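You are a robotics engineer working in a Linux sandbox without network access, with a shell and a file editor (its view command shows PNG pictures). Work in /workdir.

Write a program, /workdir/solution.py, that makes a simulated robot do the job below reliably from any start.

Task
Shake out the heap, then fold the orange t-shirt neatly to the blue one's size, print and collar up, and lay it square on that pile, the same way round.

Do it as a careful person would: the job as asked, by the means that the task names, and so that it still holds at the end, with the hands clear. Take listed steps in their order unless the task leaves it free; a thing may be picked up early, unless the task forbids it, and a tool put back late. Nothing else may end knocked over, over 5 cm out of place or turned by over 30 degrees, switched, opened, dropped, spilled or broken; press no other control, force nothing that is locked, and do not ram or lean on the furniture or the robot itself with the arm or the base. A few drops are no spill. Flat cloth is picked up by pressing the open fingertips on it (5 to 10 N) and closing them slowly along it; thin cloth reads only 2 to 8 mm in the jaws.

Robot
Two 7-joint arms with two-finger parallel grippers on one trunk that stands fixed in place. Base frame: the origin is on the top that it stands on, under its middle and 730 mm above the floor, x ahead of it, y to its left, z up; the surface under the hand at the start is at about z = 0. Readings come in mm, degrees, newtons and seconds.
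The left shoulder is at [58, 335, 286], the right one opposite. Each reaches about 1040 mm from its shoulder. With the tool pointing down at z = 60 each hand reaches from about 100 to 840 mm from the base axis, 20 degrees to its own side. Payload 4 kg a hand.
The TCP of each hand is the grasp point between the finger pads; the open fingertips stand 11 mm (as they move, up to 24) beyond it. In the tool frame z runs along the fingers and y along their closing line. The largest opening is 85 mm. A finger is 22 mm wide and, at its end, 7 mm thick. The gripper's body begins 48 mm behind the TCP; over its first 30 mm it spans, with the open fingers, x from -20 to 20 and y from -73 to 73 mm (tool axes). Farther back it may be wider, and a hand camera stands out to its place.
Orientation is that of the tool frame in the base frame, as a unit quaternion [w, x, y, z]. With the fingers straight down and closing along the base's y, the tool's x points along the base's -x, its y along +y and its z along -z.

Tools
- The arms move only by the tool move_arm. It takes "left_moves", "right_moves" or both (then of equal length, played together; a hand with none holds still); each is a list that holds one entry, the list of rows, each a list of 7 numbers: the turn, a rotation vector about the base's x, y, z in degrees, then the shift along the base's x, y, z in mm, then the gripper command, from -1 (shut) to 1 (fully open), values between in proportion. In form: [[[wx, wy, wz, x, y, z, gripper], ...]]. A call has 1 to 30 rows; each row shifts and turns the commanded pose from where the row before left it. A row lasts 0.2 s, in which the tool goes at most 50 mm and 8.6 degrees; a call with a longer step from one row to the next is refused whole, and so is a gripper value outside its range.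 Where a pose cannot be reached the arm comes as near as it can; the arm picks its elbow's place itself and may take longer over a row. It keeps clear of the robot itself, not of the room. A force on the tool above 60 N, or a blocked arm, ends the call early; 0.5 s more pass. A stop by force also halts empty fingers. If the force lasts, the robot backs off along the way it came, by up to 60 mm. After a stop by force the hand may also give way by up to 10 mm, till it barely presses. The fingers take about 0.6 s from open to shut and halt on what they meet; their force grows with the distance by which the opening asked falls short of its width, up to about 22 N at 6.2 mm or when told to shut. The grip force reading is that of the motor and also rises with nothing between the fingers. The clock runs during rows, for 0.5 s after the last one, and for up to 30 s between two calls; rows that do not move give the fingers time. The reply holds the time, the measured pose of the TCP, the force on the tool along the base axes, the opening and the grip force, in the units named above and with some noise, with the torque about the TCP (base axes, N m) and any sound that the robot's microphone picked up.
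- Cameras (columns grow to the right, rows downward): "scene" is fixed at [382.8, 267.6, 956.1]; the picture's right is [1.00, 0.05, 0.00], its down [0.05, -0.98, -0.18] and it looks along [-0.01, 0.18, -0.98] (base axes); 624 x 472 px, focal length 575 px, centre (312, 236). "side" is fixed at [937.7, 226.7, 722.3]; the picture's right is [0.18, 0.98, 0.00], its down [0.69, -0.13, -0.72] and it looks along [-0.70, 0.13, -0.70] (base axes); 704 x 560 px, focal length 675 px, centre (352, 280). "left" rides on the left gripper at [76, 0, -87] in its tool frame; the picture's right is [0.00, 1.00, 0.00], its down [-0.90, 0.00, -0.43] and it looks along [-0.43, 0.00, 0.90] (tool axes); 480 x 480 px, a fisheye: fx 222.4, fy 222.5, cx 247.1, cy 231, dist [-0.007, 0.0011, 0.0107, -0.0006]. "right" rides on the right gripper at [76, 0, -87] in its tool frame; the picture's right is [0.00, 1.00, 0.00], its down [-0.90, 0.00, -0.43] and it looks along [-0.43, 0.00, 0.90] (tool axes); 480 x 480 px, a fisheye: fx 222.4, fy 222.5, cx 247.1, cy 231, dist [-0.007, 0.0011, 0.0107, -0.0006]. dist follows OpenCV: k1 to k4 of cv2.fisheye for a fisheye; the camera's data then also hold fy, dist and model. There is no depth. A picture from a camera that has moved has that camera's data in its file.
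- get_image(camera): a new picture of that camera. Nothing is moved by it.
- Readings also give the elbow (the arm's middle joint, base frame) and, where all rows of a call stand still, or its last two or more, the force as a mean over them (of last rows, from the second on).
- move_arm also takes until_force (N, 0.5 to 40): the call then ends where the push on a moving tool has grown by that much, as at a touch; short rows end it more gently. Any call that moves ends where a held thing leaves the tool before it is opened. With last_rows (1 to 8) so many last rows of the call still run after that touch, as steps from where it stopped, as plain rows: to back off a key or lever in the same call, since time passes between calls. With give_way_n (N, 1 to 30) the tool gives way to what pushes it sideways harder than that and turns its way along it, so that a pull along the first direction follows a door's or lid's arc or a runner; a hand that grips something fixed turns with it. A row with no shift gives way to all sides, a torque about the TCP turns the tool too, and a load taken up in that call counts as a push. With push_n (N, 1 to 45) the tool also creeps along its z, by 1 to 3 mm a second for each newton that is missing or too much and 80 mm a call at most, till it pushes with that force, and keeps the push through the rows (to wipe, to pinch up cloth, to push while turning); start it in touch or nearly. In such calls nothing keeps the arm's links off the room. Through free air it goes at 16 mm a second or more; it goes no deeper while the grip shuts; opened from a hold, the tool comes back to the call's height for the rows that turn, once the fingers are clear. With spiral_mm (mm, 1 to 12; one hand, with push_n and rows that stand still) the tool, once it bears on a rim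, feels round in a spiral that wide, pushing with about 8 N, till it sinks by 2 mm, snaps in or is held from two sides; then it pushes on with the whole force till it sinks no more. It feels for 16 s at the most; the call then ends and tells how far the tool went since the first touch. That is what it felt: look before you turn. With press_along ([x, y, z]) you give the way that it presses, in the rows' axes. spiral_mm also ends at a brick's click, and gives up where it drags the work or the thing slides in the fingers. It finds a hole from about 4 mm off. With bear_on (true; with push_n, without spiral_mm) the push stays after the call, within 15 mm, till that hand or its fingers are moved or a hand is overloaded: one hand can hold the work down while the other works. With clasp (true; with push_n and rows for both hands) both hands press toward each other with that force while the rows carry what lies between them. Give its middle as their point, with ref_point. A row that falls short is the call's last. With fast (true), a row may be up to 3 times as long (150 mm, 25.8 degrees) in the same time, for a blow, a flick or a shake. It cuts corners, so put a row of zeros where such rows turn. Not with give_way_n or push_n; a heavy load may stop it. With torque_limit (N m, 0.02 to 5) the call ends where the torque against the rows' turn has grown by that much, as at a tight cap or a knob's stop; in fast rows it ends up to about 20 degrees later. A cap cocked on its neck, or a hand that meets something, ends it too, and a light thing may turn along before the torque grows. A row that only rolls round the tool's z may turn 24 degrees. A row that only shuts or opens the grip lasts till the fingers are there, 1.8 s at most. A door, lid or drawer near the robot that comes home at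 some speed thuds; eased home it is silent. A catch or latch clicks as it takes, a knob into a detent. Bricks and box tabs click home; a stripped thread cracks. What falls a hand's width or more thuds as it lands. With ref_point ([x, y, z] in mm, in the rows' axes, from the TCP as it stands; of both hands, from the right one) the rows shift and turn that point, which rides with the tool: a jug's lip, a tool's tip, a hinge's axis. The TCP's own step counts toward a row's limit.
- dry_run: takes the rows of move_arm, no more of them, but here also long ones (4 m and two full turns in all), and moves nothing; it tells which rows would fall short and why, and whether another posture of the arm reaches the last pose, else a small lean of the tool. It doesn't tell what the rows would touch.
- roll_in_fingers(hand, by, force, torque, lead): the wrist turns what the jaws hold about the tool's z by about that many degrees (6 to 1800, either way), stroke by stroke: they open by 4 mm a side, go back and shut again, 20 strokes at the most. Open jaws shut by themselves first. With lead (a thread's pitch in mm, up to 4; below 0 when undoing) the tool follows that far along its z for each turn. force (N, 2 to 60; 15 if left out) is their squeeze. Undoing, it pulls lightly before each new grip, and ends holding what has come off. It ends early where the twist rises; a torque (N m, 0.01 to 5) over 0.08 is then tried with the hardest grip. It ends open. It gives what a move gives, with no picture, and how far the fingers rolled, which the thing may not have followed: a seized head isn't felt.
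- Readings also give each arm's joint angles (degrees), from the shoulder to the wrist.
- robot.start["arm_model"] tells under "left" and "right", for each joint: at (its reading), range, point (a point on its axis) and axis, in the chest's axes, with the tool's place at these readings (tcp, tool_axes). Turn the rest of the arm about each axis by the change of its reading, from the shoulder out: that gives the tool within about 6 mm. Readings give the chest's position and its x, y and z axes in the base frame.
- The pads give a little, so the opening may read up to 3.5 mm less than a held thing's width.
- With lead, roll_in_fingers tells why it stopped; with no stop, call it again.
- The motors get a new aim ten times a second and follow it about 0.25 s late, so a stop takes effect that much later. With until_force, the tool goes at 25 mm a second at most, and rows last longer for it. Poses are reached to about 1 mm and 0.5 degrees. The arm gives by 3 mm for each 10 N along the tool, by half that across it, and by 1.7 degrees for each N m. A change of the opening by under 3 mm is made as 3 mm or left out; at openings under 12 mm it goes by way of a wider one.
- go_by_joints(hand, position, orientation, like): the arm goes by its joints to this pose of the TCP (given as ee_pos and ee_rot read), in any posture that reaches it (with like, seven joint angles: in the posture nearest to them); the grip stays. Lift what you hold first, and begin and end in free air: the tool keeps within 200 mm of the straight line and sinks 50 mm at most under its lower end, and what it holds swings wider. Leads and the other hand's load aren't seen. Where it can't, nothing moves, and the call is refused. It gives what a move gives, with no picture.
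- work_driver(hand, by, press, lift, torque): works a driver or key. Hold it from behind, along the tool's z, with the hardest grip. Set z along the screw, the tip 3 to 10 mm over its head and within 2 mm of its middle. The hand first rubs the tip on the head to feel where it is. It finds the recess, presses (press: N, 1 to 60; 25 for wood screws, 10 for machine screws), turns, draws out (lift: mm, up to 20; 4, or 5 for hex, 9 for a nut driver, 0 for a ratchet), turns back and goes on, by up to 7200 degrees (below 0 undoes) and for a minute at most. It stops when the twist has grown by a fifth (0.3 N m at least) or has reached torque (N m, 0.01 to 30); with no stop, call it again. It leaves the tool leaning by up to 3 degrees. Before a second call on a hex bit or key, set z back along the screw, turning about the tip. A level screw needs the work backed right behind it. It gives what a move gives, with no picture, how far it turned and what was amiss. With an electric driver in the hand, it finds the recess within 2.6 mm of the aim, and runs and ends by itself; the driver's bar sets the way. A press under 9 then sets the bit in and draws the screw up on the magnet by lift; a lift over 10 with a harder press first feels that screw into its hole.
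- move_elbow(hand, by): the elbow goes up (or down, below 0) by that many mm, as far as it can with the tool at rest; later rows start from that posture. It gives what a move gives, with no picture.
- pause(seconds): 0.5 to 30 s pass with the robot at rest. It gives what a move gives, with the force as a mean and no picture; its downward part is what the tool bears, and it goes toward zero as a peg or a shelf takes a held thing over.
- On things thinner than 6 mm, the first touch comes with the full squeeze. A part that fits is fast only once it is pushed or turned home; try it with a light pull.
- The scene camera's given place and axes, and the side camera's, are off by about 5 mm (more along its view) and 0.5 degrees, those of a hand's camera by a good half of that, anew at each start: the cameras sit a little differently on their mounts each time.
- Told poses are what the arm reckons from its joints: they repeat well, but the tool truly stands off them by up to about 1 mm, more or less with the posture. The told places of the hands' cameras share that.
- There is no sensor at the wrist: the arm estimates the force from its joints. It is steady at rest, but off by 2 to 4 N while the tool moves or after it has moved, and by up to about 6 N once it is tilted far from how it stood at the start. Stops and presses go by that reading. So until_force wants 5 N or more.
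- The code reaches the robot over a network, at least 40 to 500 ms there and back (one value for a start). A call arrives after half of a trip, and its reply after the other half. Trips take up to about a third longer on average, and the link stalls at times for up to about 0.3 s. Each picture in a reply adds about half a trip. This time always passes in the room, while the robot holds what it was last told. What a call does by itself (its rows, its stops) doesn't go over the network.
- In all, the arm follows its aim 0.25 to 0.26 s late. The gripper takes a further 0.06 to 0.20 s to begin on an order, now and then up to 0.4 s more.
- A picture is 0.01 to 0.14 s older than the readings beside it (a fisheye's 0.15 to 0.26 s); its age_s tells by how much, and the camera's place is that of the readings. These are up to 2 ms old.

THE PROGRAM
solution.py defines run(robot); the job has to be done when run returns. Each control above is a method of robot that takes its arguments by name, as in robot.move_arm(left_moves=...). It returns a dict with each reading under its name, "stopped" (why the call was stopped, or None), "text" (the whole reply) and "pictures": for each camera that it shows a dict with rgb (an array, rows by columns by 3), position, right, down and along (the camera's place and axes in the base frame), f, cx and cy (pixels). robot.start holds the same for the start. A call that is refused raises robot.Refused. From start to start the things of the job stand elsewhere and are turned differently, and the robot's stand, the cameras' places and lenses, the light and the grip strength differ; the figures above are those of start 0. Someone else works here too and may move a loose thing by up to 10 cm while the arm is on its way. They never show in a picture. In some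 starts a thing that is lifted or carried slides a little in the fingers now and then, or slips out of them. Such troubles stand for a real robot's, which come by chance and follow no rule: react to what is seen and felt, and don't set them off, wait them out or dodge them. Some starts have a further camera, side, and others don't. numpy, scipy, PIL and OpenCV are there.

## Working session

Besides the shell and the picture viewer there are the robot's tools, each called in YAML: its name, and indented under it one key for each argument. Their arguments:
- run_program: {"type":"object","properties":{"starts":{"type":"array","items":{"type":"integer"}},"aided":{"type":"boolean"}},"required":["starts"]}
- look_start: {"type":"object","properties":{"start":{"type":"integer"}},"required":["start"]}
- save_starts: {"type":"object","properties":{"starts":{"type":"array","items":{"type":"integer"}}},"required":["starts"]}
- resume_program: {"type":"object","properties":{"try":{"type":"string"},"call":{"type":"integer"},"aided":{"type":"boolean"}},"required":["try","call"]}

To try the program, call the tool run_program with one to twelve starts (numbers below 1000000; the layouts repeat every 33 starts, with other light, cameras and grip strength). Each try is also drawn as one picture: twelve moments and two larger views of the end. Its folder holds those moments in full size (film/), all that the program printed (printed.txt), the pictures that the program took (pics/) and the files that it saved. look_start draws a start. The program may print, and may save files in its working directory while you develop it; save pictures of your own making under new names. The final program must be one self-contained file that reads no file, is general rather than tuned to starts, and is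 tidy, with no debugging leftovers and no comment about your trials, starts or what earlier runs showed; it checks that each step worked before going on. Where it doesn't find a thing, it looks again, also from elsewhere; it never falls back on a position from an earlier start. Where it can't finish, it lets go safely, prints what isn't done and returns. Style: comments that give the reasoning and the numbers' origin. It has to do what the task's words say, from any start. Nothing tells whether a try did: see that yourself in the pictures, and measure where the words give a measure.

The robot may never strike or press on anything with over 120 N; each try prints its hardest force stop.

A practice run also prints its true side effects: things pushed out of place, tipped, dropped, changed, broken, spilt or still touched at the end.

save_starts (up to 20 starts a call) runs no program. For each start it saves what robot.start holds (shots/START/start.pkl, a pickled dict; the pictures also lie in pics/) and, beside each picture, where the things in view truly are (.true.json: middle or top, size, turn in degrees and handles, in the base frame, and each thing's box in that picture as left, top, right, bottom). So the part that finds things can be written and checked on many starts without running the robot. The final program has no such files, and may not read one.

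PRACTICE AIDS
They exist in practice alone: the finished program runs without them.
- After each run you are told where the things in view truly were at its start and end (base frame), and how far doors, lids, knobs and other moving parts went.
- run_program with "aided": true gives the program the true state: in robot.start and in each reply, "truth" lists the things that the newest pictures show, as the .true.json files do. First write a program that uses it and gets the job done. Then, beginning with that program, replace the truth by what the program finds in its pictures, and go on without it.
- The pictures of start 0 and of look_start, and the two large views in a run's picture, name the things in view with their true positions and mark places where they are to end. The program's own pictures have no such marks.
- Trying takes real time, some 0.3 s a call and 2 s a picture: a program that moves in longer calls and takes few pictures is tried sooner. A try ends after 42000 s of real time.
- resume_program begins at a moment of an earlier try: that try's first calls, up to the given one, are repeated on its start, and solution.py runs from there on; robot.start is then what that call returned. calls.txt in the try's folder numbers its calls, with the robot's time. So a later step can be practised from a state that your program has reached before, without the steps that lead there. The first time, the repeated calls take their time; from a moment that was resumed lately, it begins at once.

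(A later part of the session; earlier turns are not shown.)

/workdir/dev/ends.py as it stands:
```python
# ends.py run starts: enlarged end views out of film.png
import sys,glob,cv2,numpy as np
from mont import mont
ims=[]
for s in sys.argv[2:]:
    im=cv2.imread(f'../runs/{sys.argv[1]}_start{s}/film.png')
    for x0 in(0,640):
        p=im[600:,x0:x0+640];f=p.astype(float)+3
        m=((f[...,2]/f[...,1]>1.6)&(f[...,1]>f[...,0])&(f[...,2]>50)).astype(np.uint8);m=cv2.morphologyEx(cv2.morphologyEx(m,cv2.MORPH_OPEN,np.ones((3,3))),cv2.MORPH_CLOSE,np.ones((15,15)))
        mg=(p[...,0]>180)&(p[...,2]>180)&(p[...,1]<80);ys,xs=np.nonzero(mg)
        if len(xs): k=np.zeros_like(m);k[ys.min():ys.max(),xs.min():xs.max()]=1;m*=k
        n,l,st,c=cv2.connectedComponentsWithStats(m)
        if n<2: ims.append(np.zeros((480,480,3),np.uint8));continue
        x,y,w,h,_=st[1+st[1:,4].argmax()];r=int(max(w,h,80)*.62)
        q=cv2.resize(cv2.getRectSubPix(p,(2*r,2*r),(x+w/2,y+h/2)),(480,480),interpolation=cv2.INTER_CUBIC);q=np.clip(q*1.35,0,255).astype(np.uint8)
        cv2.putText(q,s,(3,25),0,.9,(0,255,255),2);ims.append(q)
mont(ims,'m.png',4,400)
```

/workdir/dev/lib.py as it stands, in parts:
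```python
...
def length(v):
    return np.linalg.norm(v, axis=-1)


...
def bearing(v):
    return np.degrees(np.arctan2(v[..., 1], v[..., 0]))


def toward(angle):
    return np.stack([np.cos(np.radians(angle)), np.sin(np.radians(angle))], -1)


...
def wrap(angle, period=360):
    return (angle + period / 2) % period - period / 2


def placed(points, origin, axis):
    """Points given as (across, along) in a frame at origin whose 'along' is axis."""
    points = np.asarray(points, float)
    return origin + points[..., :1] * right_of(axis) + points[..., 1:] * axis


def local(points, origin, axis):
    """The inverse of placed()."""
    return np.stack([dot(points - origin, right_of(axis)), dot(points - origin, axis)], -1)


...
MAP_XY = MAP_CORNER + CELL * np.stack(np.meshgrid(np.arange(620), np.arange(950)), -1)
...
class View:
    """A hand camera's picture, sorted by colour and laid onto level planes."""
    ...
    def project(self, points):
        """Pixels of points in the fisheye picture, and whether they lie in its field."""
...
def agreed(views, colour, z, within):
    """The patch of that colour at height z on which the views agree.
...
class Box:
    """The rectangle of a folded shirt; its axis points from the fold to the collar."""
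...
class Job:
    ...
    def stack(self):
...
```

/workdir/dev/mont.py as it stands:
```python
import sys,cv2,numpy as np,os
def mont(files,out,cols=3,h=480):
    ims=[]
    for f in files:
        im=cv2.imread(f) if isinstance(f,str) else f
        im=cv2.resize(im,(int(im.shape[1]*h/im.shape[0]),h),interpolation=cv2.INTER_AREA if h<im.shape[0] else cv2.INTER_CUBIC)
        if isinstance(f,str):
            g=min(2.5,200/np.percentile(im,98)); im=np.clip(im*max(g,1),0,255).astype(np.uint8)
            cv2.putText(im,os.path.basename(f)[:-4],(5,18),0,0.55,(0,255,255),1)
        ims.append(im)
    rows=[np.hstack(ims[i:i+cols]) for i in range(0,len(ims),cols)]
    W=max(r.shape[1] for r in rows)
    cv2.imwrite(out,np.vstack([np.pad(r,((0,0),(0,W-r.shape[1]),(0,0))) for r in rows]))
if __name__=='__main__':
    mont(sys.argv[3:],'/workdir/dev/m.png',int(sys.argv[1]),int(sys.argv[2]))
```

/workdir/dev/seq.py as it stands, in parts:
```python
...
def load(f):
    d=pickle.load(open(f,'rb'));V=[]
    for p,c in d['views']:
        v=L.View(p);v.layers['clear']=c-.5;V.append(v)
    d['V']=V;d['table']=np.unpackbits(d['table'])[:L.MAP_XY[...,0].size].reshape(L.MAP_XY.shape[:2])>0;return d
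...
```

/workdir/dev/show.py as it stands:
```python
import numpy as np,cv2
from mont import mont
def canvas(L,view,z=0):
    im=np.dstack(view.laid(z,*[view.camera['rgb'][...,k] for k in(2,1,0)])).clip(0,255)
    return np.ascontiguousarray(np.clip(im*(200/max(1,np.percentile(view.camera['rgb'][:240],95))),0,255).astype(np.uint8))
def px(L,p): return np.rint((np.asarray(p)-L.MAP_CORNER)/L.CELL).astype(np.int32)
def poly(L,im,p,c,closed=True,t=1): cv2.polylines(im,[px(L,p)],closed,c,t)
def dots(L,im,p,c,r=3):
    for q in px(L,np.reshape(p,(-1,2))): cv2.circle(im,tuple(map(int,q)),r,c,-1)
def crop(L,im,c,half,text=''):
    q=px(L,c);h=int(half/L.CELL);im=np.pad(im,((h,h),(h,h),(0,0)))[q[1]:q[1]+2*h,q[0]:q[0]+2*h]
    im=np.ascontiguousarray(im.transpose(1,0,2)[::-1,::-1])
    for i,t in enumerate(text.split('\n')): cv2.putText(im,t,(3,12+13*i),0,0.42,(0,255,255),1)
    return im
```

run_program:
  starts: [436,437,438,439,440,441,442,443,444,445,446,447]
  aided: false

```text
start 436: the program ran to its end; ended at 1134 s after 478 calls; force stops 0; side effects: none; picture: runs/027_start436/film.png
truly, at the start (base frame, mm): orange t-shirt middle [432.0, -70.0, 32.0], its own corners (two of the hem, then the upper outer ends) [[489.0, -46.0, 1.0], [438.0, -63.0, 2.0], [367.0, 15.0, 1.0], [505.0, -121.0, 1.0]], the middle of its top edge [342.0, -87.0, 4.0], 19% lying open; folded blue t-shirt middle [326.0, 196.0, 31.0], turned 76.0 degrees; iron heat dial middle [515.0, -600.0, 209.0], turned to 0.0 degrees (shut 0.0, open 270.0); folded green t-shirt middle [330.0, 205.0, 10.0], turned 73.0 degrees; iron middle [530.0, -600.0, 206.0], turned -180.0 degrees
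truly, at the end (base frame, mm): orange t-shirt middle [339.0, 190.0, 53.0], its own corners (two of the hem, then the upper outer ends) [[273.0, 185.0, 50.0], [291.0, 235.0, 49.0], [294.0, 233.0, 51.0], [306.0, 136.0, 52.0]], the middle of its top edge [220.0, 230.0, 43.0], 28% lying open; folded blue t-shirt middle [313.0, 198.0, 31.0], turned 73.0 degrees; folded green t-shirt middle [320.0, 208.0, 10.0], turned 74.0 degrees
truly, parts that move: iron heat dial turns from 0 (shut) to 270 (open) degrees: 0 at the start, 0 to 0 on the way, 0 at the end; rear wheel turns from 0 (shut) to 360 (open) degrees: 0 at the start, 0 to 0 on the way, 0 at the end
Starting over: the top is not smooth.
Starting over: the folded shirt is out of square.

start 437: the program ran to its end; ended at 795 s after 265 calls; force stops 0; side effects: none; picture: runs/027_start437/film.png
truly, at the start (base frame, mm): orange t-shirt middle [545.0, -439.0, 32.0], its own corners (two of the hem, then the upper outer ends) [[597.0, -472.0, 1.0], [554.0, -439.0, 2.0], [580.0, -337.0, 1.0], [543.0, -527.0, 1.0]], the middle of its top edge [481.0, -373.0, 4.0], 20% lying open; iron heat dial middle [187.0, -895.0, 209.0], turned to 0.0 degrees (shut 0.0, open 270.0); iron middle [198.0, -905.0, 206.0], turned 135.0 degrees
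truly, at the end (base frame, mm): orange t-shirt middle [638.0, -262.0, 54.0], its own corners (two of the hem, then the upper outer ends) [[564.0, -205.0, 57.0], [607.0, -182.0, 49.0], [683.0, -210.0, 51.0], [594.0, -285.0, 51.0]], the middle of its top edge [567.0, -182.0, 43.0], 26% lying open; folded blue t-shirt middle [636.0, -262.0, 31.0], turned 42.0 degrees; folded green t-shirt middle [645.0, -255.0, 10.0], turned 39.0 degrees
truly, parts that move: iron heat dial turns from 0 (shut) to 270 (open) degrees: 0 at the start, 0 to 0 on the way, 0 at the end
Starting over: the folded shirt does not lie square on the pile.

start 438: the program ran to its end; ended at 365 s after 138 calls; force stops 0; side effects: none; picture: runs/027_start438/film.png
truly, at the start (base frame, mm): orange t-shirt middle [564.0, -24.0, 32.0], its own corners (two of the hem, then the upper outer ends) [[626.0, -21.0, 1.0], [572.0, -19.0, 2.0], [534.0, 79.0, 1.0], [615.0, -97.0, 1.0]], the middle of its top edge [474.0, -8.0, 4.0], 19% lying open; folded blue t-shirt middle [624.0, 192.0, 31.0], turned 95.0 degrees; folded green t-shirt middle [622.0, 198.0, 10.0], turned 92.0 degrees; linen napkin middle [268.0, -602.0, 131.0], its own corners [[435.0, -441.0, 132.0], [131.0, -437.0, 134.0], [113.0, -744.0, 131.0], [418.0, -749.0, 131.0]], 100% lying open
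truly, at the end (base frame, mm): orange t-shirt middle [629.0, 193.0, 55.0], its own corners (two of the hem, then the upper outer ends) [[556.0, 160.0, 54.0], [540.0, 219.0, 55.0], [628.0, 275.0, 54.0], [579.0, 198.0, 48.0]], the middle of its top edge [511.0, 193.0, 43.0], 28% lying open; folded blue t-shirt middle [620.0, 192.0, 31.0], turned 95.0 degrees; folded green t-shirt middle [619.0, 198.0, 10.0], turned 92.0 degrees
truly, parts that move: iron heat dial turns from 0 (shut) to 270 (open) degrees: 0 at the start, 0 to 0 on the way, 0 at the end

start 439: the program ran to its end; ended at 995 s after 379 calls; force stops 0; side effects: none; picture: runs/027_start439/film.png
truly, at the start (base frame, mm): orange t-shirt middle [322.0, -376.0, 32.0], its own corners (two of the hem, then the upper outer ends) [[351.0, -431.0, 1.0], [330.0, -381.0, 2.0], [403.0, -305.0, 1.0], [278.0, -453.0, 1.0]], the middle of its top edge [298.0, -288.0, 4.0], 20% lying open; folded blue t-shirt middle [451.0, -195.0, 31.0], turned 48.0 degrees; folded green t-shirt middle [455.0, -189.0, 10.0], turned 46.0 degrees
truly, at the end (base frame, mm): orange t-shirt middle [478.0, -206.0, 54.0], its own corners (two of the hem, then the upper outer ends) [[416.0, -189.0, 45.0], [466.0, -131.0, 45.0], [503.0, -185.0, 50.0], [426.0, -171.0, 44.0]], the middle of its top edge [401.0, -110.0, 43.0], 29% lying open; folded blue t-shirt middle [453.0, -188.0, 31.0], turned 48.0 degrees; folded green t-shirt middle [457.0, -183.0, 10.0], turned 47.0 degrees
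truly, parts that move: iron heat dial turns from 0 (shut) to 270 (open) degrees: 0 at the start, 0 to 0 on the way, 0 at the end; rear wheel turns from 0 (shut) to 360 (open) degrees: 0 at the start, 0 to 0 on the way, 0 at the end
Starting over: the shirt is not folded to size.

start 440: the program ran to its end; ended at 357 s after 136 calls; force stops 0; side effects: none; picture: runs/027_start440/film.png
truly, at the start (base frame, mm): orange t-shirt middle [647.0, 357.0, 32.0], its own corners (two of the hem, then the upper outer ends) [[703.0, 384.0, 1.0], [652.0, 365.0, 2.0], [577.0, 439.0, 1.0], [722.0, 311.0, 1.0]], the middle of its top edge [558.0, 336.0, 4.0], 19% lying open; folded blue t-shirt middle [408.0, 550.0, 31.0], turned 144.0 degrees; folded green t-shirt middle [404.0, 551.0, 10.0], turned 141.0 degrees
truly, at the end (base frame, mm): orange t-shirt middle [410.0, 551.0, 55.0], its own corners (two of the hem, then the upper outer ends) [[380.0, 475.0, 51.0], [351.0, 524.0, 52.0], [390.0, 567.0, 55.0], [367.0, 543.0, 66.0]], the middle of its top edge [340.0, 449.0, 41.0], 29% lying open; folded blue t-shirt middle [406.0, 547.0, 31.0], turned 144.0 degrees; folded green t-shirt middle [402.0, 548.0, 10.0], turned 141.0 degrees

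start 441: the program ran to its end; ended at 492 s after 186 calls; force stops 0; side effects: none; picture: runs/027_start441/film.png
truly, at the start (base frame, mm): orange t-shirt middle [334.0, 354.0, 32.0], its own corners (two of the hem, then the upper outer ends) [[390.0, 381.0, 1.0], [339.0, 362.0, 2.0], [265.0, 437.0, 1.0], [409.0, 307.0, 1.0]], the middle of its top edge [245.0, 333.0, 4.0], 20% lying open; folded blue t-shirt middle [215.0, 560.0, 31.0], turned 131.0 degrees; folded green t-shirt middle [207.0, 570.0, 10.0], turned 128.0 degrees; linen napkin middle [544.0, -236.0, 131.0], its own corners [[548.0, -5.0, 132.0], [331.0, -216.0, 134.0], [535.0, -446.0, 131.0], [754.0, -234.0, 131.0]], 100% lying open
truly, at the end (base frame, mm): orange t-shirt middle [233.0, 554.0, 56.0], its own corners (two of the hem, then the upper outer ends) [[204.0, 477.0, 43.0], [323.0, 547.0, 43.0], [181.0, 530.0, 43.0], [239.0, 500.0, 58.0]], the middle of its top edge [140.0, 459.0, 37.0], 30% lying open; folded blue t-shirt middle [213.0, 559.0, 31.0], turned 131.0 degrees; folded green t-shirt middle [206.0, 569.0, 10.0], turned 128.0 degrees
truly, parts that move: iron heat dial turns from 0 (shut) to 270 (open) degrees: 0 at the start, 0 to 0 on the way, 0 at the end

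start 442: the program ran to its end; ended at 411 s after 147 calls; force stops 0; side effects: none; picture: runs/027_start442/film.png
truly, at the start (base frame, mm): orange t-shirt middle [401.0, 431.0, 32.0], its own corners (two of the hem, then the upper outer ends) [[418.0, 491.0, 1.0], [398.0, 440.0, 2.0], [293.0, 436.0, 1.0], [486.0, 455.0, 1.0]], the middle of its top edge [356.0, 351.0, 4.0], 20% lying open; folded blue t-shirt middle [229.0, 604.0, 31.0], turned 148.0 degrees; folded green t-shirt middle [226.0, 604.0, 10.0], turned 145.0 degrees; linen napkin middle [544.0, -236.0, 131.0], its own corners [[548.0, -5.0, 132.0], [331.0, -216.0, 134.0], [535.0, -446.0, 131.0], [754.0, -234.0, 131.0]], 100% lying open
truly, at the end (base frame, mm): orange t-shirt middle [231.0, 609.0, 55.0], its own corners (two of the hem, then the upper outer ends) [[220.0, 532.0, 53.0], [176.0, 574.0, 49.0], [187.0, 594.0, 51.0], [202.0, 596.0, 52.0]], the middle of its top edge [150.0, 507.0, 43.0], 30% lying open; folded blue t-shirt middle [225.0, 597.0, 31.0], turned 147.0 degrees; folded green t-shirt middle [221.0, 596.0, 10.0], turned 145.0 degrees
truly, parts that move: iron heat dial turns from 0 (shut) to 270 (open) degrees: 0 at the start, 0 to 0 on the way, 0 at the end

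start 443: the program ran to its end; ended at 306 s after 119 calls; force stops 0; side effects: none; picture: runs/027_start443/film.png
truly, at the start (base frame, mm): orange t-shirt middle [509.0, -83.0, 32.0], its own corners (two of the hem, then the upper outer ends) [[571.0, -77.0, 1.0], [516.0, -78.0, 2.0], [473.0, 18.0, 1.0], [563.0, -153.0, 1.0]], the middle of its top edge [418.0, -72.0, 4.0], 20% lying open; folded blue t-shirt middle [498.0, 231.0, 31.0], turned 81.0 degrees; folded green t-shirt middle [501.0, 245.0, 10.0], turned 79.0 degrees; iron heat dial middle [615.0, -600.0, 209.0], turned to 0.0 degrees (shut 0.0, open 270.0); iron middle [630.0, -600.0, 206.0], turned -180.0 degrees; linen napkin middle [168.0, -602.0, 131.0], its own corners [[335.0, -441.0, 132.0], [31.0, -437.0, 134.0], [14.0, -744.0, 131.0], [319.0, -748.0, 131.0]], 100% lying open
truly, at the end (base frame, mm): orange t-shirt middle [502.0, 226.0, 54.0], its own corners (two of the hem, then the upper outer ends) [[411.0, 206.0, 45.0], [431.0, 277.0, 57.0], [470.0, 226.0, 46.0], [463.0, 261.0, 57.0]], the middle of its top edge [393.0, 233.0, 43.0], 29% lying open; folded blue t-shirt middle [494.0, 232.0, 31.0], turned 81.0 degrees; folded green t-shirt middle [497.0, 246.0, 10.0], turned 79.0 degrees
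truly, parts that move: iron heat dial turns from 0 (shut) to 270 (open) degrees: 0 at the start, 0 to 0 on the way, 0 at the end

start 444: the program ran to its end; ended at 346 s after 135 calls; force stops 0; side effects: none; picture: runs/027_start444/film.png
truly, at the start (base frame, mm): orange t-shirt middle [370.0, -421.0, 32.0], its own corners (two of the hem, then the upper outer ends) [[423.0, -454.0, 1.0], [380.0, -421.0, 2.0], [404.0, -319.0, 1.0], [371.0, -510.0, 1.0]], the middle of its top edge [305.0, -357.0, 4.0], 20% lying open; folded blue t-shirt middle [579.0, -203.0, 31.0], turned 50.0 degrees; folded green t-shirt middle [582.0, -197.0, 10.0], turned 47.0 degrees
truly, at the end (base frame, mm): orange t-shirt middle [587.0, -210.0, 55.0], its own corners (two of the hem, then the upper outer ends) [[516.0, -184.0, 49.0], [564.0, -132.0, 50.0], [603.0, -174.0, 51.0], [534.0, -244.0, 50.0]], the middle of its top edge [491.0, -131.0, 43.0], 29% lying open; folded blue t-shirt middle [578.0, -202.0, 31.0], turned 50.0 degrees; folded green t-shirt middle [581.0, -196.0, 10.0], turned 47.0 degrees
truly, parts that move: iron heat dial turns from 0 (shut) to 270 (open) degrees: 0 at the start, 0 to 0 on the way, 0 at the end

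start 445: the program ran to its end; ended at 1664 s after 616 calls; force stops 0; side effects: none; picture: runs/027_start445/film.png
truly, at the start (base frame, mm): orange t-shirt middle [575.0, -11.0, 32.0], its own corners (two of the hem, then the upper outer ends) [[637.0, -18.0, 1.0], [584.0, -7.0, 2.0], [560.0, 95.0, 1.0], [615.0, -91.0, 1.0]], the middle of its top edge [489.0, 18.0, 4.0], 19% lying open; folded blue t-shirt middle [582.0, 212.0, 31.0], turned 76.0 degrees; folded green t-shirt middle [586.0, 221.0, 10.0], turned 73.0 degrees; iron heat dial middle [665.0, -600.0, 209.0], turned to 0.0 degrees (shut 0.0, open 270.0); iron middle [680.0, -600.0, 206.0], turned -180.0 degrees; linen napkin middle [218.0, -602.0, 131.0], its own corners [[385.0, -441.0, 132.0], [81.0, -437.0, 134.0], [64.0, -744.0, 131.0], [369.0, -748.0, 131.0]], 100% lying open
truly, at the end (base frame, mm): orange t-shirt middle [583.0, 218.0, 55.0], its own corners (two of the hem, then the upper outer ends) [[491.0, 205.0, 50.0], [515.0, 266.0, 51.0], [579.0, 255.0, 49.0], [563.0, 190.0, 49.0]], the middle of its top edge [481.0, 259.0, 52.0], 28% lying open; folded blue t-shirt middle [572.0, 216.0, 31.0], turned 76.0 degrees; folded green t-shirt middle [576.0, 226.0, 10.0], turned 73.0 degrees
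truly, parts that move: iron heat dial turns from 0 (shut) to 270 (open) degrees: 0 at the start, 0 to 0 on the way, 0 at the end
Starting over: the shirt is not folded to size.
Starting over: the fingers hold no cloth.
Starting over: the fingers hold no cloth.

start 446: the program ran to its end; ended at 1064 s after 416 calls; force stops 0; side effects: none; picture: runs/027_start446/film.png
truly, at the start (base frame, mm): orange t-shirt middle [446.0, 237.0, 32.0], its own corners (two of the hem, then the upper outer ends) [[479.0, 289.0, 1.0], [446.0, 246.0, 2.0], [344.0, 271.0, 1.0], [534.0, 237.0, 1.0]], the middle of its top edge [381.0, 172.0, 4.0], 20% lying open; folded blue t-shirt middle [316.0, 461.0, 31.0], turned 142.0 degrees; folded green t-shirt middle [312.0, 462.0, 10.0], turned 140.0 degrees
truly, at the end (base frame, mm): orange t-shirt middle [310.0, 456.0, 54.0], its own corners (two of the hem, then the upper outer ends) [[309.0, 365.0, 49.0], [242.0, 448.0, 58.0], [270.0, 433.0, 48.0], [337.0, 403.0, 52.0]], the middle of its top edge [233.0, 357.0, 47.0], 31% lying open; folded blue t-shirt middle [307.0, 445.0, 31.0], turned 143.0 degrees; folded green t-shirt middle [303.0, 445.0, 10.0], turned 140.0 degrees
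Starting over: the collar does not lie in the middle.
Starting over: the folded shirt is out of square.

start 447: the program ran to its end; ended at 656 s after 269 calls; force stops 0; side effects: none; picture: runs/027_start447/film.png
truly, at the start (base frame, mm): orange t-shirt middle [539.0, -37.0, 32.0], its own corners (two of the hem, then the upper outer ends) [[594.0, -10.0, 1.0], [544.0, -30.0, 2.0], [469.0, 45.0, 1.0], [615.0, -83.0, 1.0]], the middle of its top edge [450.0, -59.0, 4.0], 19% lying open; folded blue t-shirt middle [434.0, 218.0, 31.0], turned 94.0 degrees; folded green t-shirt middle [432.0, 224.0, 10.0], turned 92.0 degrees; iron heat dial middle [615.0, -600.0, 209.0], turned to 0.0 degrees (shut 0.0, open 270.0); iron middle [630.0, -600.0, 206.0], turned -180.0 degrees
truly, at the end (base frame, mm): orange t-shirt middle [422.0, 223.0, 55.0], its own corners (two of the hem, then the upper outer ends) [[341.0, 171.0, 55.0], [337.0, 243.0, 57.0], [382.0, 298.0, 52.0], [390.0, 211.0, 46.0]], the middle of its top edge [317.0, 224.0, 44.0], 27% lying open; folded blue t-shirt middle [417.0, 216.0, 31.0], turned 94.0 degrees; folded green t-shirt middle [415.0, 222.0, 10.0], turned 92.0 degrees
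truly, parts that move: iron heat dial turns from 0 (shut) to 270 (open) degrees: 0 at the start, 0 to 0 on the way, 0 at the end
Starting over: the folded shirt does not lie square on the pile.
```

```bash
cd /workdir; cmp solution.py dev/solution_027.py && echo same; ls runs/027_start439 ; ls runs/027_start439/pics | tail -6; ls runs/027_start439/film | tail -4; cat runs/027_start439/pics/$(ls runs/027_start439/pics | grep json | tail -1); cat dev/sd.py dev/pk.py
```

```text
same
calls.txt
film
film.png
pics
printed.txt
solution.py
421_right.json
421_right.png
428_left.json
428_left.png
429_right.json
429_right.png
08_567s.png
09_718s.png
10_938s.png
11_995s.png
{"position": [459.3, -181.0, 489.2], "right": [0.3453, -0.9385, -0.0032], "down": [-0.8445, -0.3122, 0.4352], "along": [-0.4094, -0.1476, -0.9003], "f": 222.4, "cx": 247.1, "cy": 231.0, "fy": 222.5, "dist": [-0.007, 0.0011, 0.0107, -0.0006], "model": "fisheye", "age_s": 0.216}# sd.py run cols h k(last k pictures) cam starts... : crops of fixed-camera pictures round the last box
import sys,glob,re,json,cv2,numpy as np
from show import mont
def crop(f,c,half=170):
    j=json.load(open(f[:-4]+'.json'));im=cv2.imread(f);r=np.array(c)-j['position'];x,y,z=(r@j[a] for a in('right','down','along'))
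    u,v,s=j['cx']+j['f']*x/z,j['cy']+j['f']*y/z,j['f']*half/z
    M=np.array([[s/250,0,u-s],[0,s/250,v-s]]);o=cv2.warpAffine(im,M,(500,500),flags=cv2.INTER_CUBIC|cv2.WARP_INVERSE_MAP)
    o=np.clip(o*(215/max(np.percentile(o,97),1)),0,255).astype(np.uint8);cv2.putText(o,f.split('start')[1].replace('/pics/',' ')[:-4],(3,22),0,.8,(0,255,255),2);return o
if __name__=='__main__':
  run,cols,h,k,cam=sys.argv[1],*map(int,sys.argv[2:5]),sys.argv[5];ims=[]
  for s in sys.argv[6:] or [d.split('start')[1] for d in sorted(glob.glob(f'../runs/{run}_start*'))]:
    d=f'../runs/{run}_start{s}';c=eval(re.findall(r'box \d+ (\S+)',open(d+'/log.txt').read())[-1])+[55]
    fs=sorted(glob.glob(d+f'/pics/*_{cam}.png')) or sorted(glob.glob(d+'/pics/*_scene.png'))
    ims+=[crop(f,c) for f in fs[-k:]]
  mont(ims,'m.png',cols,h)
# pk.py cols h run:start:look[:z] ... : packet in its own frame, at 0.7 mm a pixel
import sys,glob,re,cv2
from seq import *
def view(run,s,n,z=20,w=150):
    d=load(f'../runs/{run}_start{s}/look_{int(n):03d}.pkl');log=open(f'../runs/{run}_start{s}/log.txt').read()
    b=min(re.findall(r'box (\d+) (\S+) (\S+) (.*)',log)[::-1],key=lambda b:abs(int(b[0])-int(n)))[1:];o=np.array(eval(b[0]),float);ax=L.toward(float(b[1]))
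    if z>40 and d["B"] is not None: o=np.array(d['B']['centre'][:2]);ax=L.toward(d['B']['yaw']+90)
    v=min(d['V'],key=lambda v:L.length(np.array(v.camera['position'][:2])-o))
    g=L.placed(np.stack(np.meshgrid(np.arange(-w,w,.5),np.arange(w,-w,-.5)),-1),o,ax)
    im=cv2.remap(np.asarray(v.camera['rgb'],np.uint8)[...,::-1],v.project(np.dstack([g,g[...,0]*0+z]))[0].astype(np.float32),None,cv2.INTER_CUBIC)
    im=np.clip(im*(215/np.percentile(im,97)),0,255).astype(np.uint8)
    for x in(-94,94):im[::8,2*(w+x)]=255
    for x in(-114,114):im[2*(w+x),::8]=255
    if d['T']:
        for q,col in zip(d['T']['own_corners']+[d['T']['neck']],[(255,0,0),(255,255,0),(0,255,0),(0,255,255),(255,255,255)]):
            u=L.local(np.array(q[:2]),o,ax);cv2.circle(im,(int(2*(w+u[0])),int(2*(w-u[1]))),5,col,-1)
    cv2.putText(im,f'{s}:{n} {b[2]}',(3,20),0,.7,(0,255,255),2);return im
if __name__=='__main__':
    mont([view(*a.split(':')[:3],*map(int,a.split(':')[3:])) for a in sys.argv[3:]],'m.png',int(sys.argv[1]),int(sys.argv[2]))
```

```bash
cd /workdir/dev; ls -l --time-style=full-iso ../runs/027_start445/film.png; cat > fe.py <<'EOF'
# final hand view of each try in the true pile's frame, with the pile's outline and the 25 mm band
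import sys,glob,json,cv2,numpy as np,lib as L
from mont import mont
R={436:((339,190),(220,230),(313,198),73),437:((638,-262),(567,-182),(636,-262),42),438:((629,193),(511,193),(620,192),95),439:((478,-206),(401,-110),(453,-188),48),
440:((410,551),(340,449),(406,547),144),441:((233,554),(140,459),(213,559),131),442:((231,609),(150,507),(225,597),147),443:((502,226),(393,233),(494,232),81),
444:((587,-210),(491,-131),(578,-202),50),445:((583,218),(481,259),(572,216),76),446:((310,456),(233,357),(307,445),143),447:((422,223),(317,224),(417,216),94)}
def pic(f):
    p=json.load(open(f[:-4]+'.json'));p['rgb']=cv2.imread(f)[...,::-1].copy();return L.View(p)
def top(v,o,ax,tag,z=56,w=165,box=True):
    g=L.placed(np.stack(np.meshgrid(np.arange(-w,w,.5),np.arange(w,-w,-.5)),-1),o,ax)
    im=cv2.remap(np.asarray(v.camera['rgb'],np.uint8)[...,::-1],v.project(np.dstack([g,g[...,0]*0+z]))[0].astype(np.float32),None,cv2.INTER_CUBIC)
    im=np.clip(im*(215/np.percentile(im,97)),0,255).astype(np.uint8)
    if box:
        for m,c in((0,(255,255,255)),(25,(255,255,0))):cv2.rectangle(im,(2*(w-m)-189,2*(w-m)-229),(2*(w+m)+189,2*(w+m)+229),c,1)
    cv2.putText(im,tag,(3,28),0,1,(0,255,255),2);return im
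if __name__=='__main__':
  ims=[]
  for k,(o,n,b,y) in R.items():
    o,n,b=map(np.array,(o,n,b));a=L.toward(y+90.);V=[pic(f) for f in sorted(glob.glob(f'../runs/027_start{k}/pics/*.png'))[-2:]]
    v=min(V,key=lambda v:L.length(np.array(v.camera['position'][:2])-o));M=L.agreed([v],'orange',54,L.length(L.MAP_XY-o)<150);B=L.Box(M,a);c=L.local(B.centre,b,a)
    print(k,'true middle',L.local(o,b,a).round(),'neck',L.local(n,o,a).round()[0],L.local(n,b,a).round()[1],'| seen: area middle',L.local(L.MAP_XY[M].mean(0),b,a).round(),'box',c.round(),B.size.round(),'turn %.0f'%L.wrap(L.bearing(B.axis)-y-90),'edges',np.r_[c-B.size/2+(94.5,114.5),c+B.size/2-(94.5,114.5)].round(),'out %.0f'%B.sticks_out)
    ims.append(top(v,b,a,str(k)))
  mont(ims,'m.png',4,400)
EOF
OMP_NUM_THREADS=1 python3 fe.py
```

```text
-rw-r--r-- 1 agent agent 1219039 1970-01-01 00:00:00.000000000 +0000 ../runs/027_start445/film.png
436 true middle [ -0. -27.] neck 3.0 98.0 | seen: area middle [ -5. -14.] box [ -6. -11.] [179. 235.] turn 0 edges [ -1. -14. -11.  -9.] out 5
437 true middle [ 1. -1.] neck 1.0 106.0 | seen: area middle [-0.  7.] box [0. 8.] [178. 212.] turn 2 edges [ 5. 16. -5. -0.] out 2
438 true middle [ 0. -9.] neck 10.0 108.0 | seen: area middle [-2. -1.] box [-1.  1.] [182. 218.] turn 1 edges [ 2.  7. -5. -4.] out 6
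439 true middle [  3. -31.] neck 20.0 91.0 | seen: area middle [  6. -10.] box [ 6. -7.] [192. 224.] turn -1 edges [ 5. -5.  7. -9.] out 5
440 true middle [-1. -6.] neck -3.0 118.0 | seen: area middle [0. 3.] box [-0.  6.] [189. 220.] turn 1 edges [-1. 11. -0.  2.] out 7
441 true middle [-17. -12.] neck -11.0 121.0 | seen: area middle [-7. -0.] box [-9.  1.] [191. 230.] turn 3 edges [-10.   0.  -8.   1.] out 6
442 true middle [  2. -13.] neck 12.0 116.0 | seen: area middle [-0. -8.] box [ 1. -5.] [198. 234.] turn -2 edges [-4. -8.  5. -2.] out 6
443 true middle [-5. -9.] neck -10.0 100.0 | seen: area middle [ -3. -11.] box [-1. -8.] [208. 213.] turn 3 edges [-10.  -0.   8. -16.] out 5
444 true middle [ -0. -12.] neck -1.0 112.0 | seen: area middle [ 1. -4.] box [ 1. -1.] [192. 234.] turn 0 edges [-0. -4.  3.  1.] out 3
445 true middle [  5. -10.] neck 15.0 99.0 | seen: area middle [ 5. -8.] box [ 5. -6.] [191. 219.] turn -2 edges [  4.  -1.   5. -12.] out 5
446 true middle [  4. -11.] neck 2.0 115.0 | seen: area middle [ 7. -6.] box [ 7. -3.] [201. 238.] turn -3 edges [ 1. -8. 13.  1.] out 5
447 true middle [ 7. -5.] neck 8.0 99.0 | seen: area middle [ 7. -6.] box [ 7. -6.] [184. 215.] turn -1 edges [  9.   0.   4. -13.] out 5
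```

View /workdir/dev/m.png

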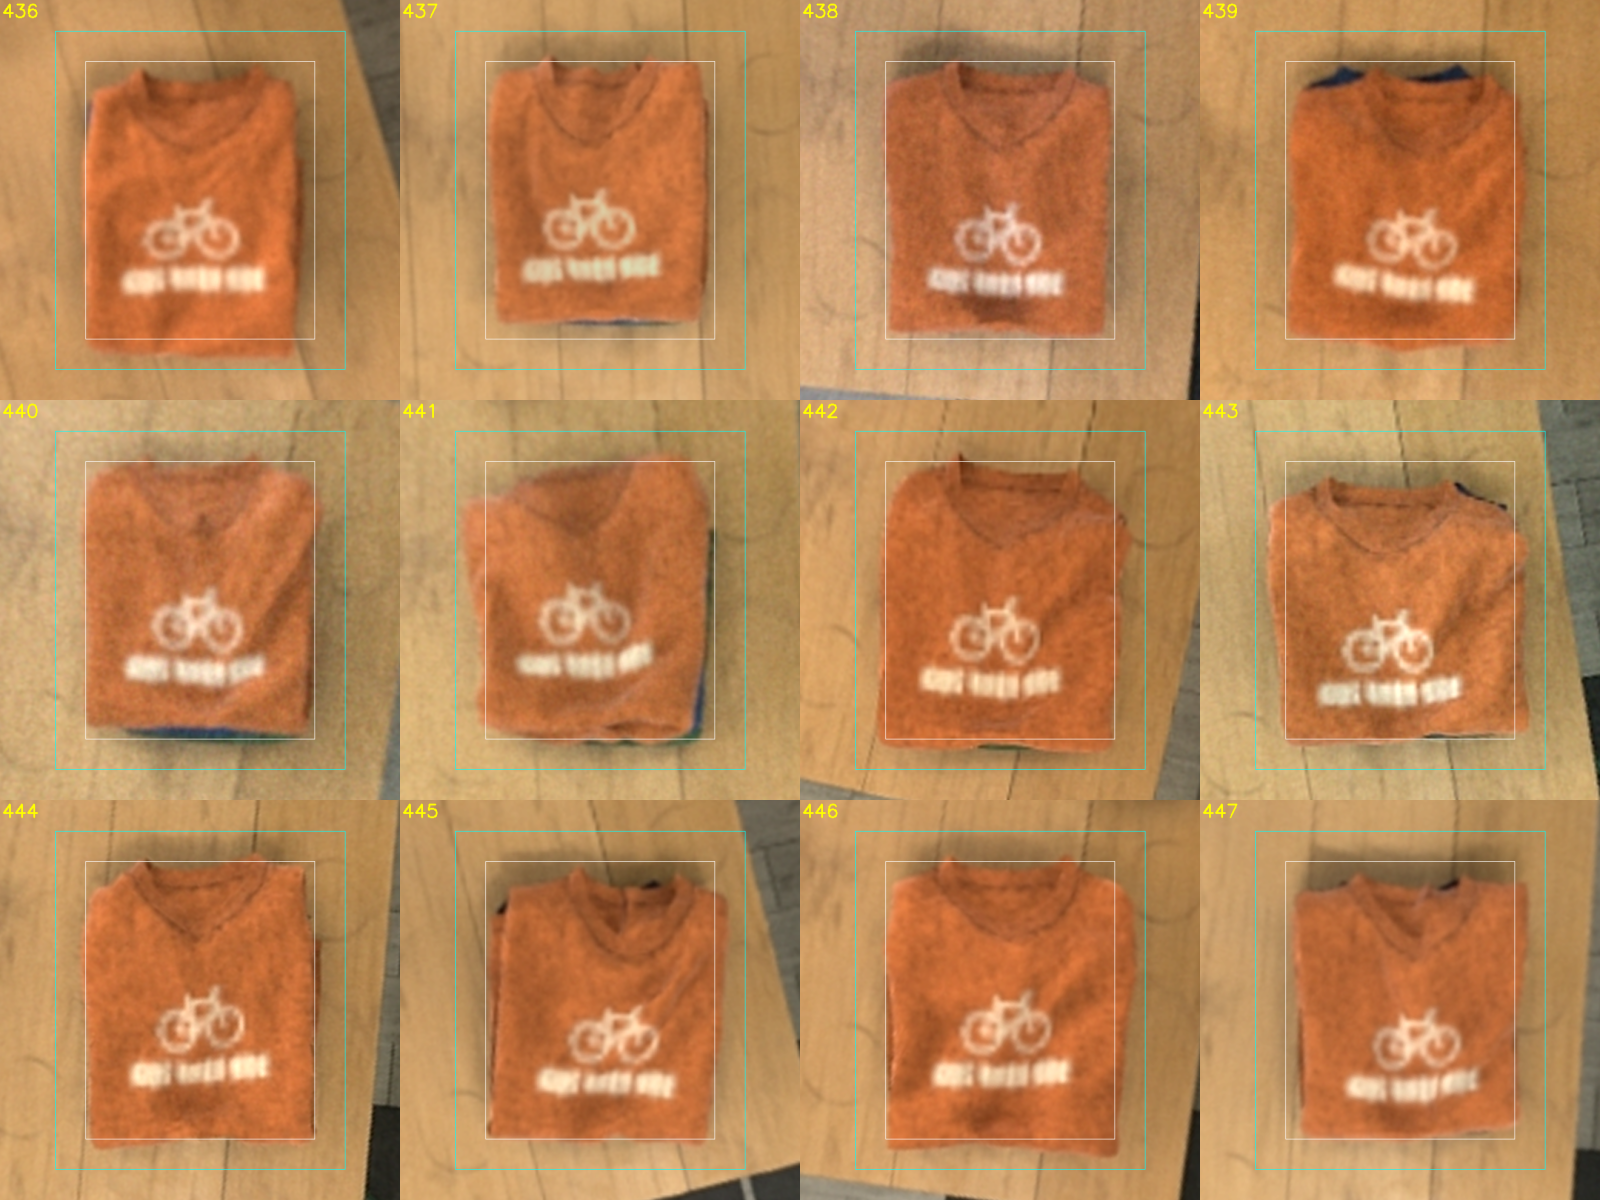

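```bash
cd /workdir/dev; python3 ends.py 027 436 439 441 445 443 447; python3 -c "
from PIL import Image;import glob
for f in sorted(glob.glob('../runs/027_start439/film/*')): print(f,Image.open(f).size)"; ls ../runs/027_start439/pics/*.png | tail -16; tail -32 ../runs/027_start439/calls.txt | tr '\n' ';'
```

```text
../runs/027_start439/film/00_0s.png (640, 400)
../runs/027_start439/film/01_42s.png (640, 400)
../runs/027_start439/film/02_80s.png (640, 400)
../runs/027_start439/film/03_114s.png (640, 400)
../runs/027_start439/film/04_174s.png (640, 400)
../runs/027_start439/film/05_231s.png (640, 400)
../runs/027_start439/film/06_325s.png (640, 400)
../runs/027_start439/film/07_407s.png (640, 400)
../runs/027_start439/film/08_567s.png (640, 400)
../runs/027_start439/film/09_718s.png (640, 400)
../runs/027_start439/film/10_938s.png (640, 400)
../runs/027_start439/film/11_995s.png (640, 400)
../runs/027_start439/pics/379_left.png
../runs/027_start439/pics/380_right.png
../runs/027_start439/pics/382_left.png
../runs/027_start439/pics/383_right.png
../runs/027_start439/pics/391_left.png
../runs/027_start439/pics/392_right.png
../runs/027_start439/pics/403_left.png
../runs/027_start439/pics/404_right.png
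../runs/027_start439/pics/414_left.png
../runs/027_start439/pics/415_right.png
../runs/027_start439/pics/417_left.png
../runs/027_start439/pics/418_right.png
../runs/027_start439/pics/420_left.png
../runs/027_start439/pics/421_right.png
../runs/027_start439/pics/428_left.png
../runs/027_start439/pics/429_right.png
348 934.8 s move_arm;349 935.6 s move_arm;350 937.6 s move_arm;351 939.8 s move_arm;352 943.0 s move_arm;353 946.3 s move_arm;354 946.4 s get_image;355 946.6 s get_image;356 950.8 s move_arm;357 953.4 s move_arm;358 954.2 s move_arm;359 955.0 s move_arm;360 955.8 s move_arm;361 957.8 s move_arm;362 959.2 s move_arm;363 962.4 s move_arm;364 965.3 s move_arm;365 965.4 s get_image;366 965.6 s get_image;367 967.3 s move_arm;368 967.4 s get_image;369 967.6 s get_image;370 969.4 s move_arm;371 969.5 s get_image;372 969.7 s get_image;373 973.6 s move_arm;374 987.6 s move_arm;375 989.4 s move_arm;376 992.6 s move_arm;377 994.7 s go_by_joints;378 994.8 s get_image;379 995.0 s get_image;
```

View /workdir/dev/m.png

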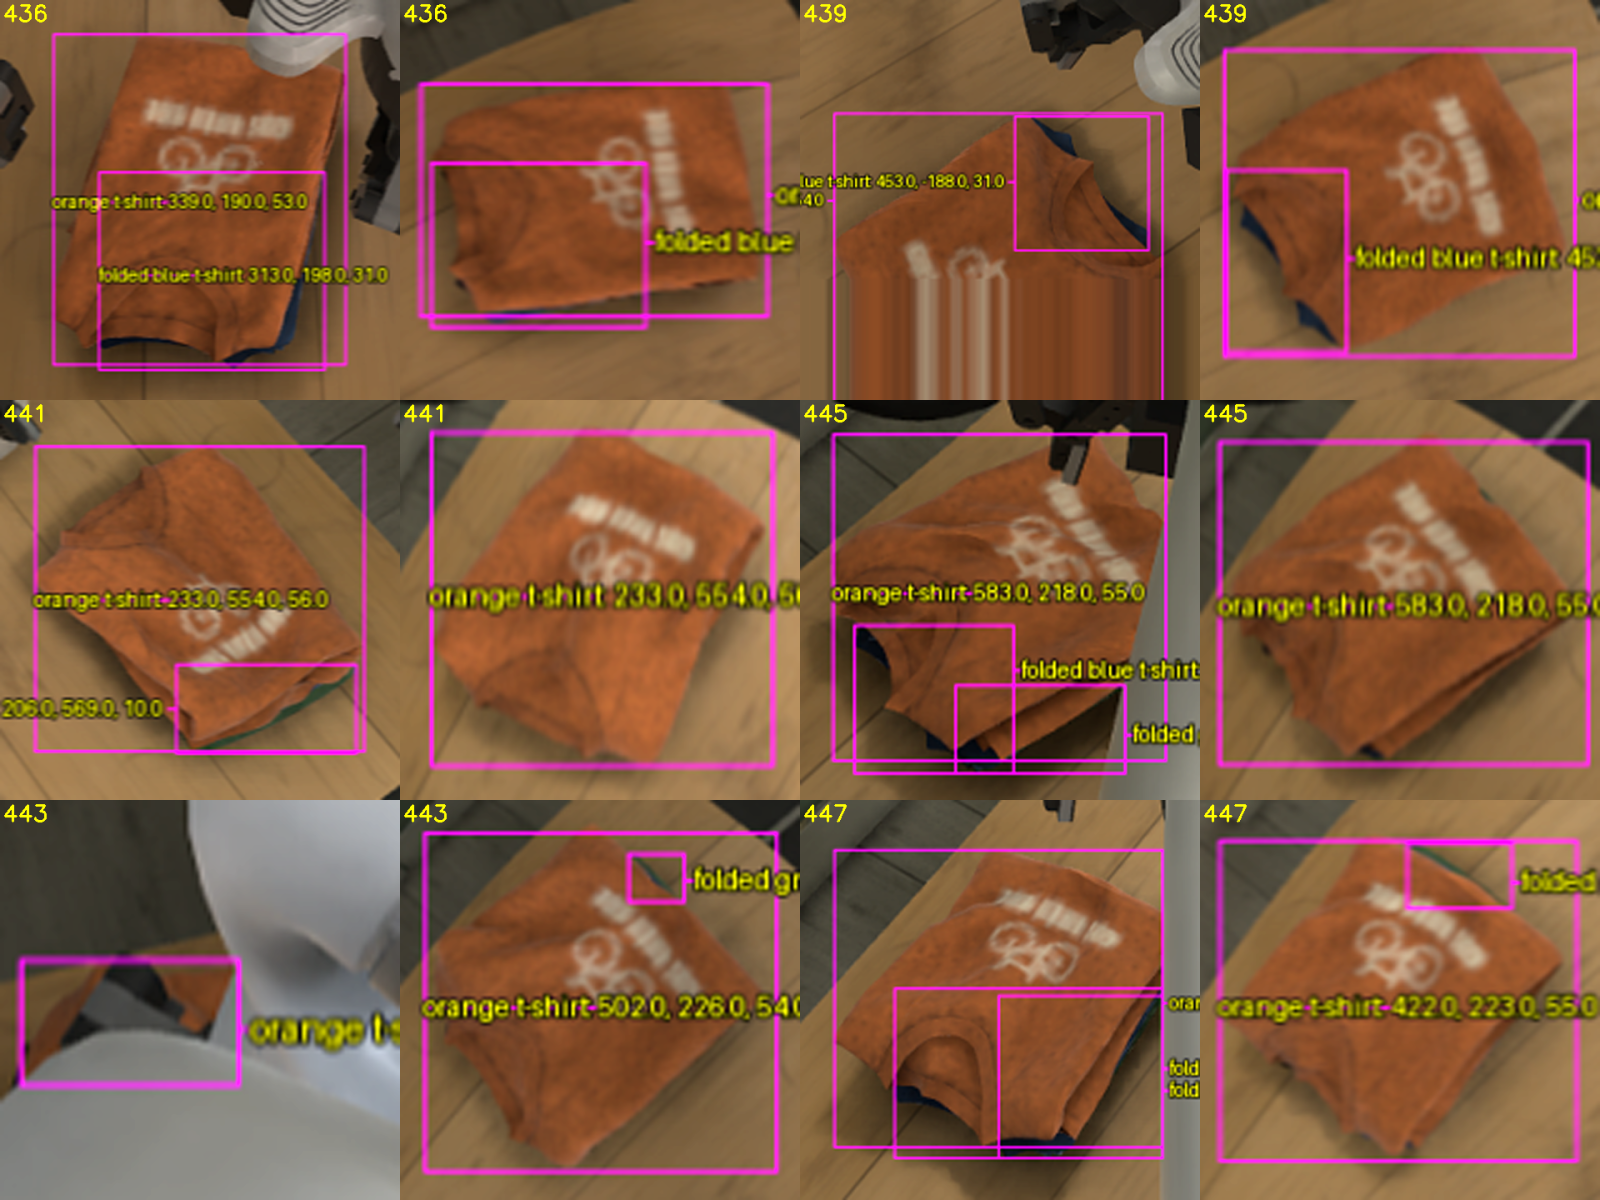

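```bash
cd /workdir/dev; cat > fe2.py <<'EOF'
from fe import *
ims=[]
for k in(436,439):
    o,n,b,y=R[k];o,n,b=map(np.array,(o,n,b));a=L.toward(y+90.);F=sorted(glob.glob(f'../runs/027_start{k}/pics/*.png'))
    for f in F[-10:-8]+F[-8:-6]+F[-4:]:
        v=pic(f);M=L.agreed([v],'orange',54,L.length(L.MAP_XY-o)<300);B=L.Box(M,a);c=L.local(B.centre,b,a)
        print(f[-22:],L.local(np.array(v.camera['position'][:2]),b,a).round(),'box',c.round(),B.size.round(),'fold %.0f collar %.0f'%(c[1]-B.size[1]/2,c[1]+B.size[1]/2))
        last=f in F[-2:];im=top(v,b if last else B.centre,a,f[-22:-4],z=48,box=last)
        if last: u=L.local(n,b,a);cv2.circle(im,(int(2*(165+u[0])),int(2*(165-u[1]))),5,(0,255,0),-1)
        ims.append(im)
mont(ims,'m.png',4,380)
EOF
OMP_NUM_THREADS=1 python3 fe2.py
```

```text
t436/pics/497_left.png [-6. -7.] box [-4.  4.] [175. 233.] fold -113 collar 120
436/pics/498_right.png [-152.   26.] box [-2.  2.] [177. 233.] fold -115 collar 118
t436/pics/510_left.png [-5. -8.] box [ -4. -11.] [176. 234.] fold -128 collar 106
436/pics/511_right.png [-152.   26.] box [ -2. -13.] [177. 234.] fold -130 collar 104
t436/pics/522_left.png [-6. -8.] box [ -5. -12.] [179. 234.] fold -129 collar 106
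436/pics/523_right.png [-151.   24.] box [ -3. -13.] [177. 236.] fold -131 collar 105
t436/pics/531_left.png [-5. -8.] box [ -6. -11.] [179. 235.] fold -129 collar 106
436/pics/532_right.png [-151.   25.] box [ -3. -13.] [176. 236.] fold -131 collar 105
t439/pics/403_left.png [117. -58.] box [   6. -147.] [192. 231.] fold -263 collar -31
439/pics/404_right.png [   6. -156.] box [   8. -141.] [191. 230.] fold -256 collar -26
t439/pics/414_left.png [115. -58.] box [   3. -163.] [191. 234.] fold -280 collar -46
439/pics/415_right.png [   6. -157.] box [   6. -155.] [190. 234.] fold -272 collar -38
t439/pics/420_left.png [116. -58.] box [   3. -163.] [189. 233.] fold -279 collar -46
439/pics/421_right.png [   7. -157.] box [   6. -155.] [189. 235.] fold -273 collar -38
t439/pics/428_left.png [154.  30.] box [  6. -15.] [191. 220.] fold -125 collar 95
439/pics/429_right.png [9. 0.] box [ 6. -7.] [192. 224.] fold -119 collar 105
```

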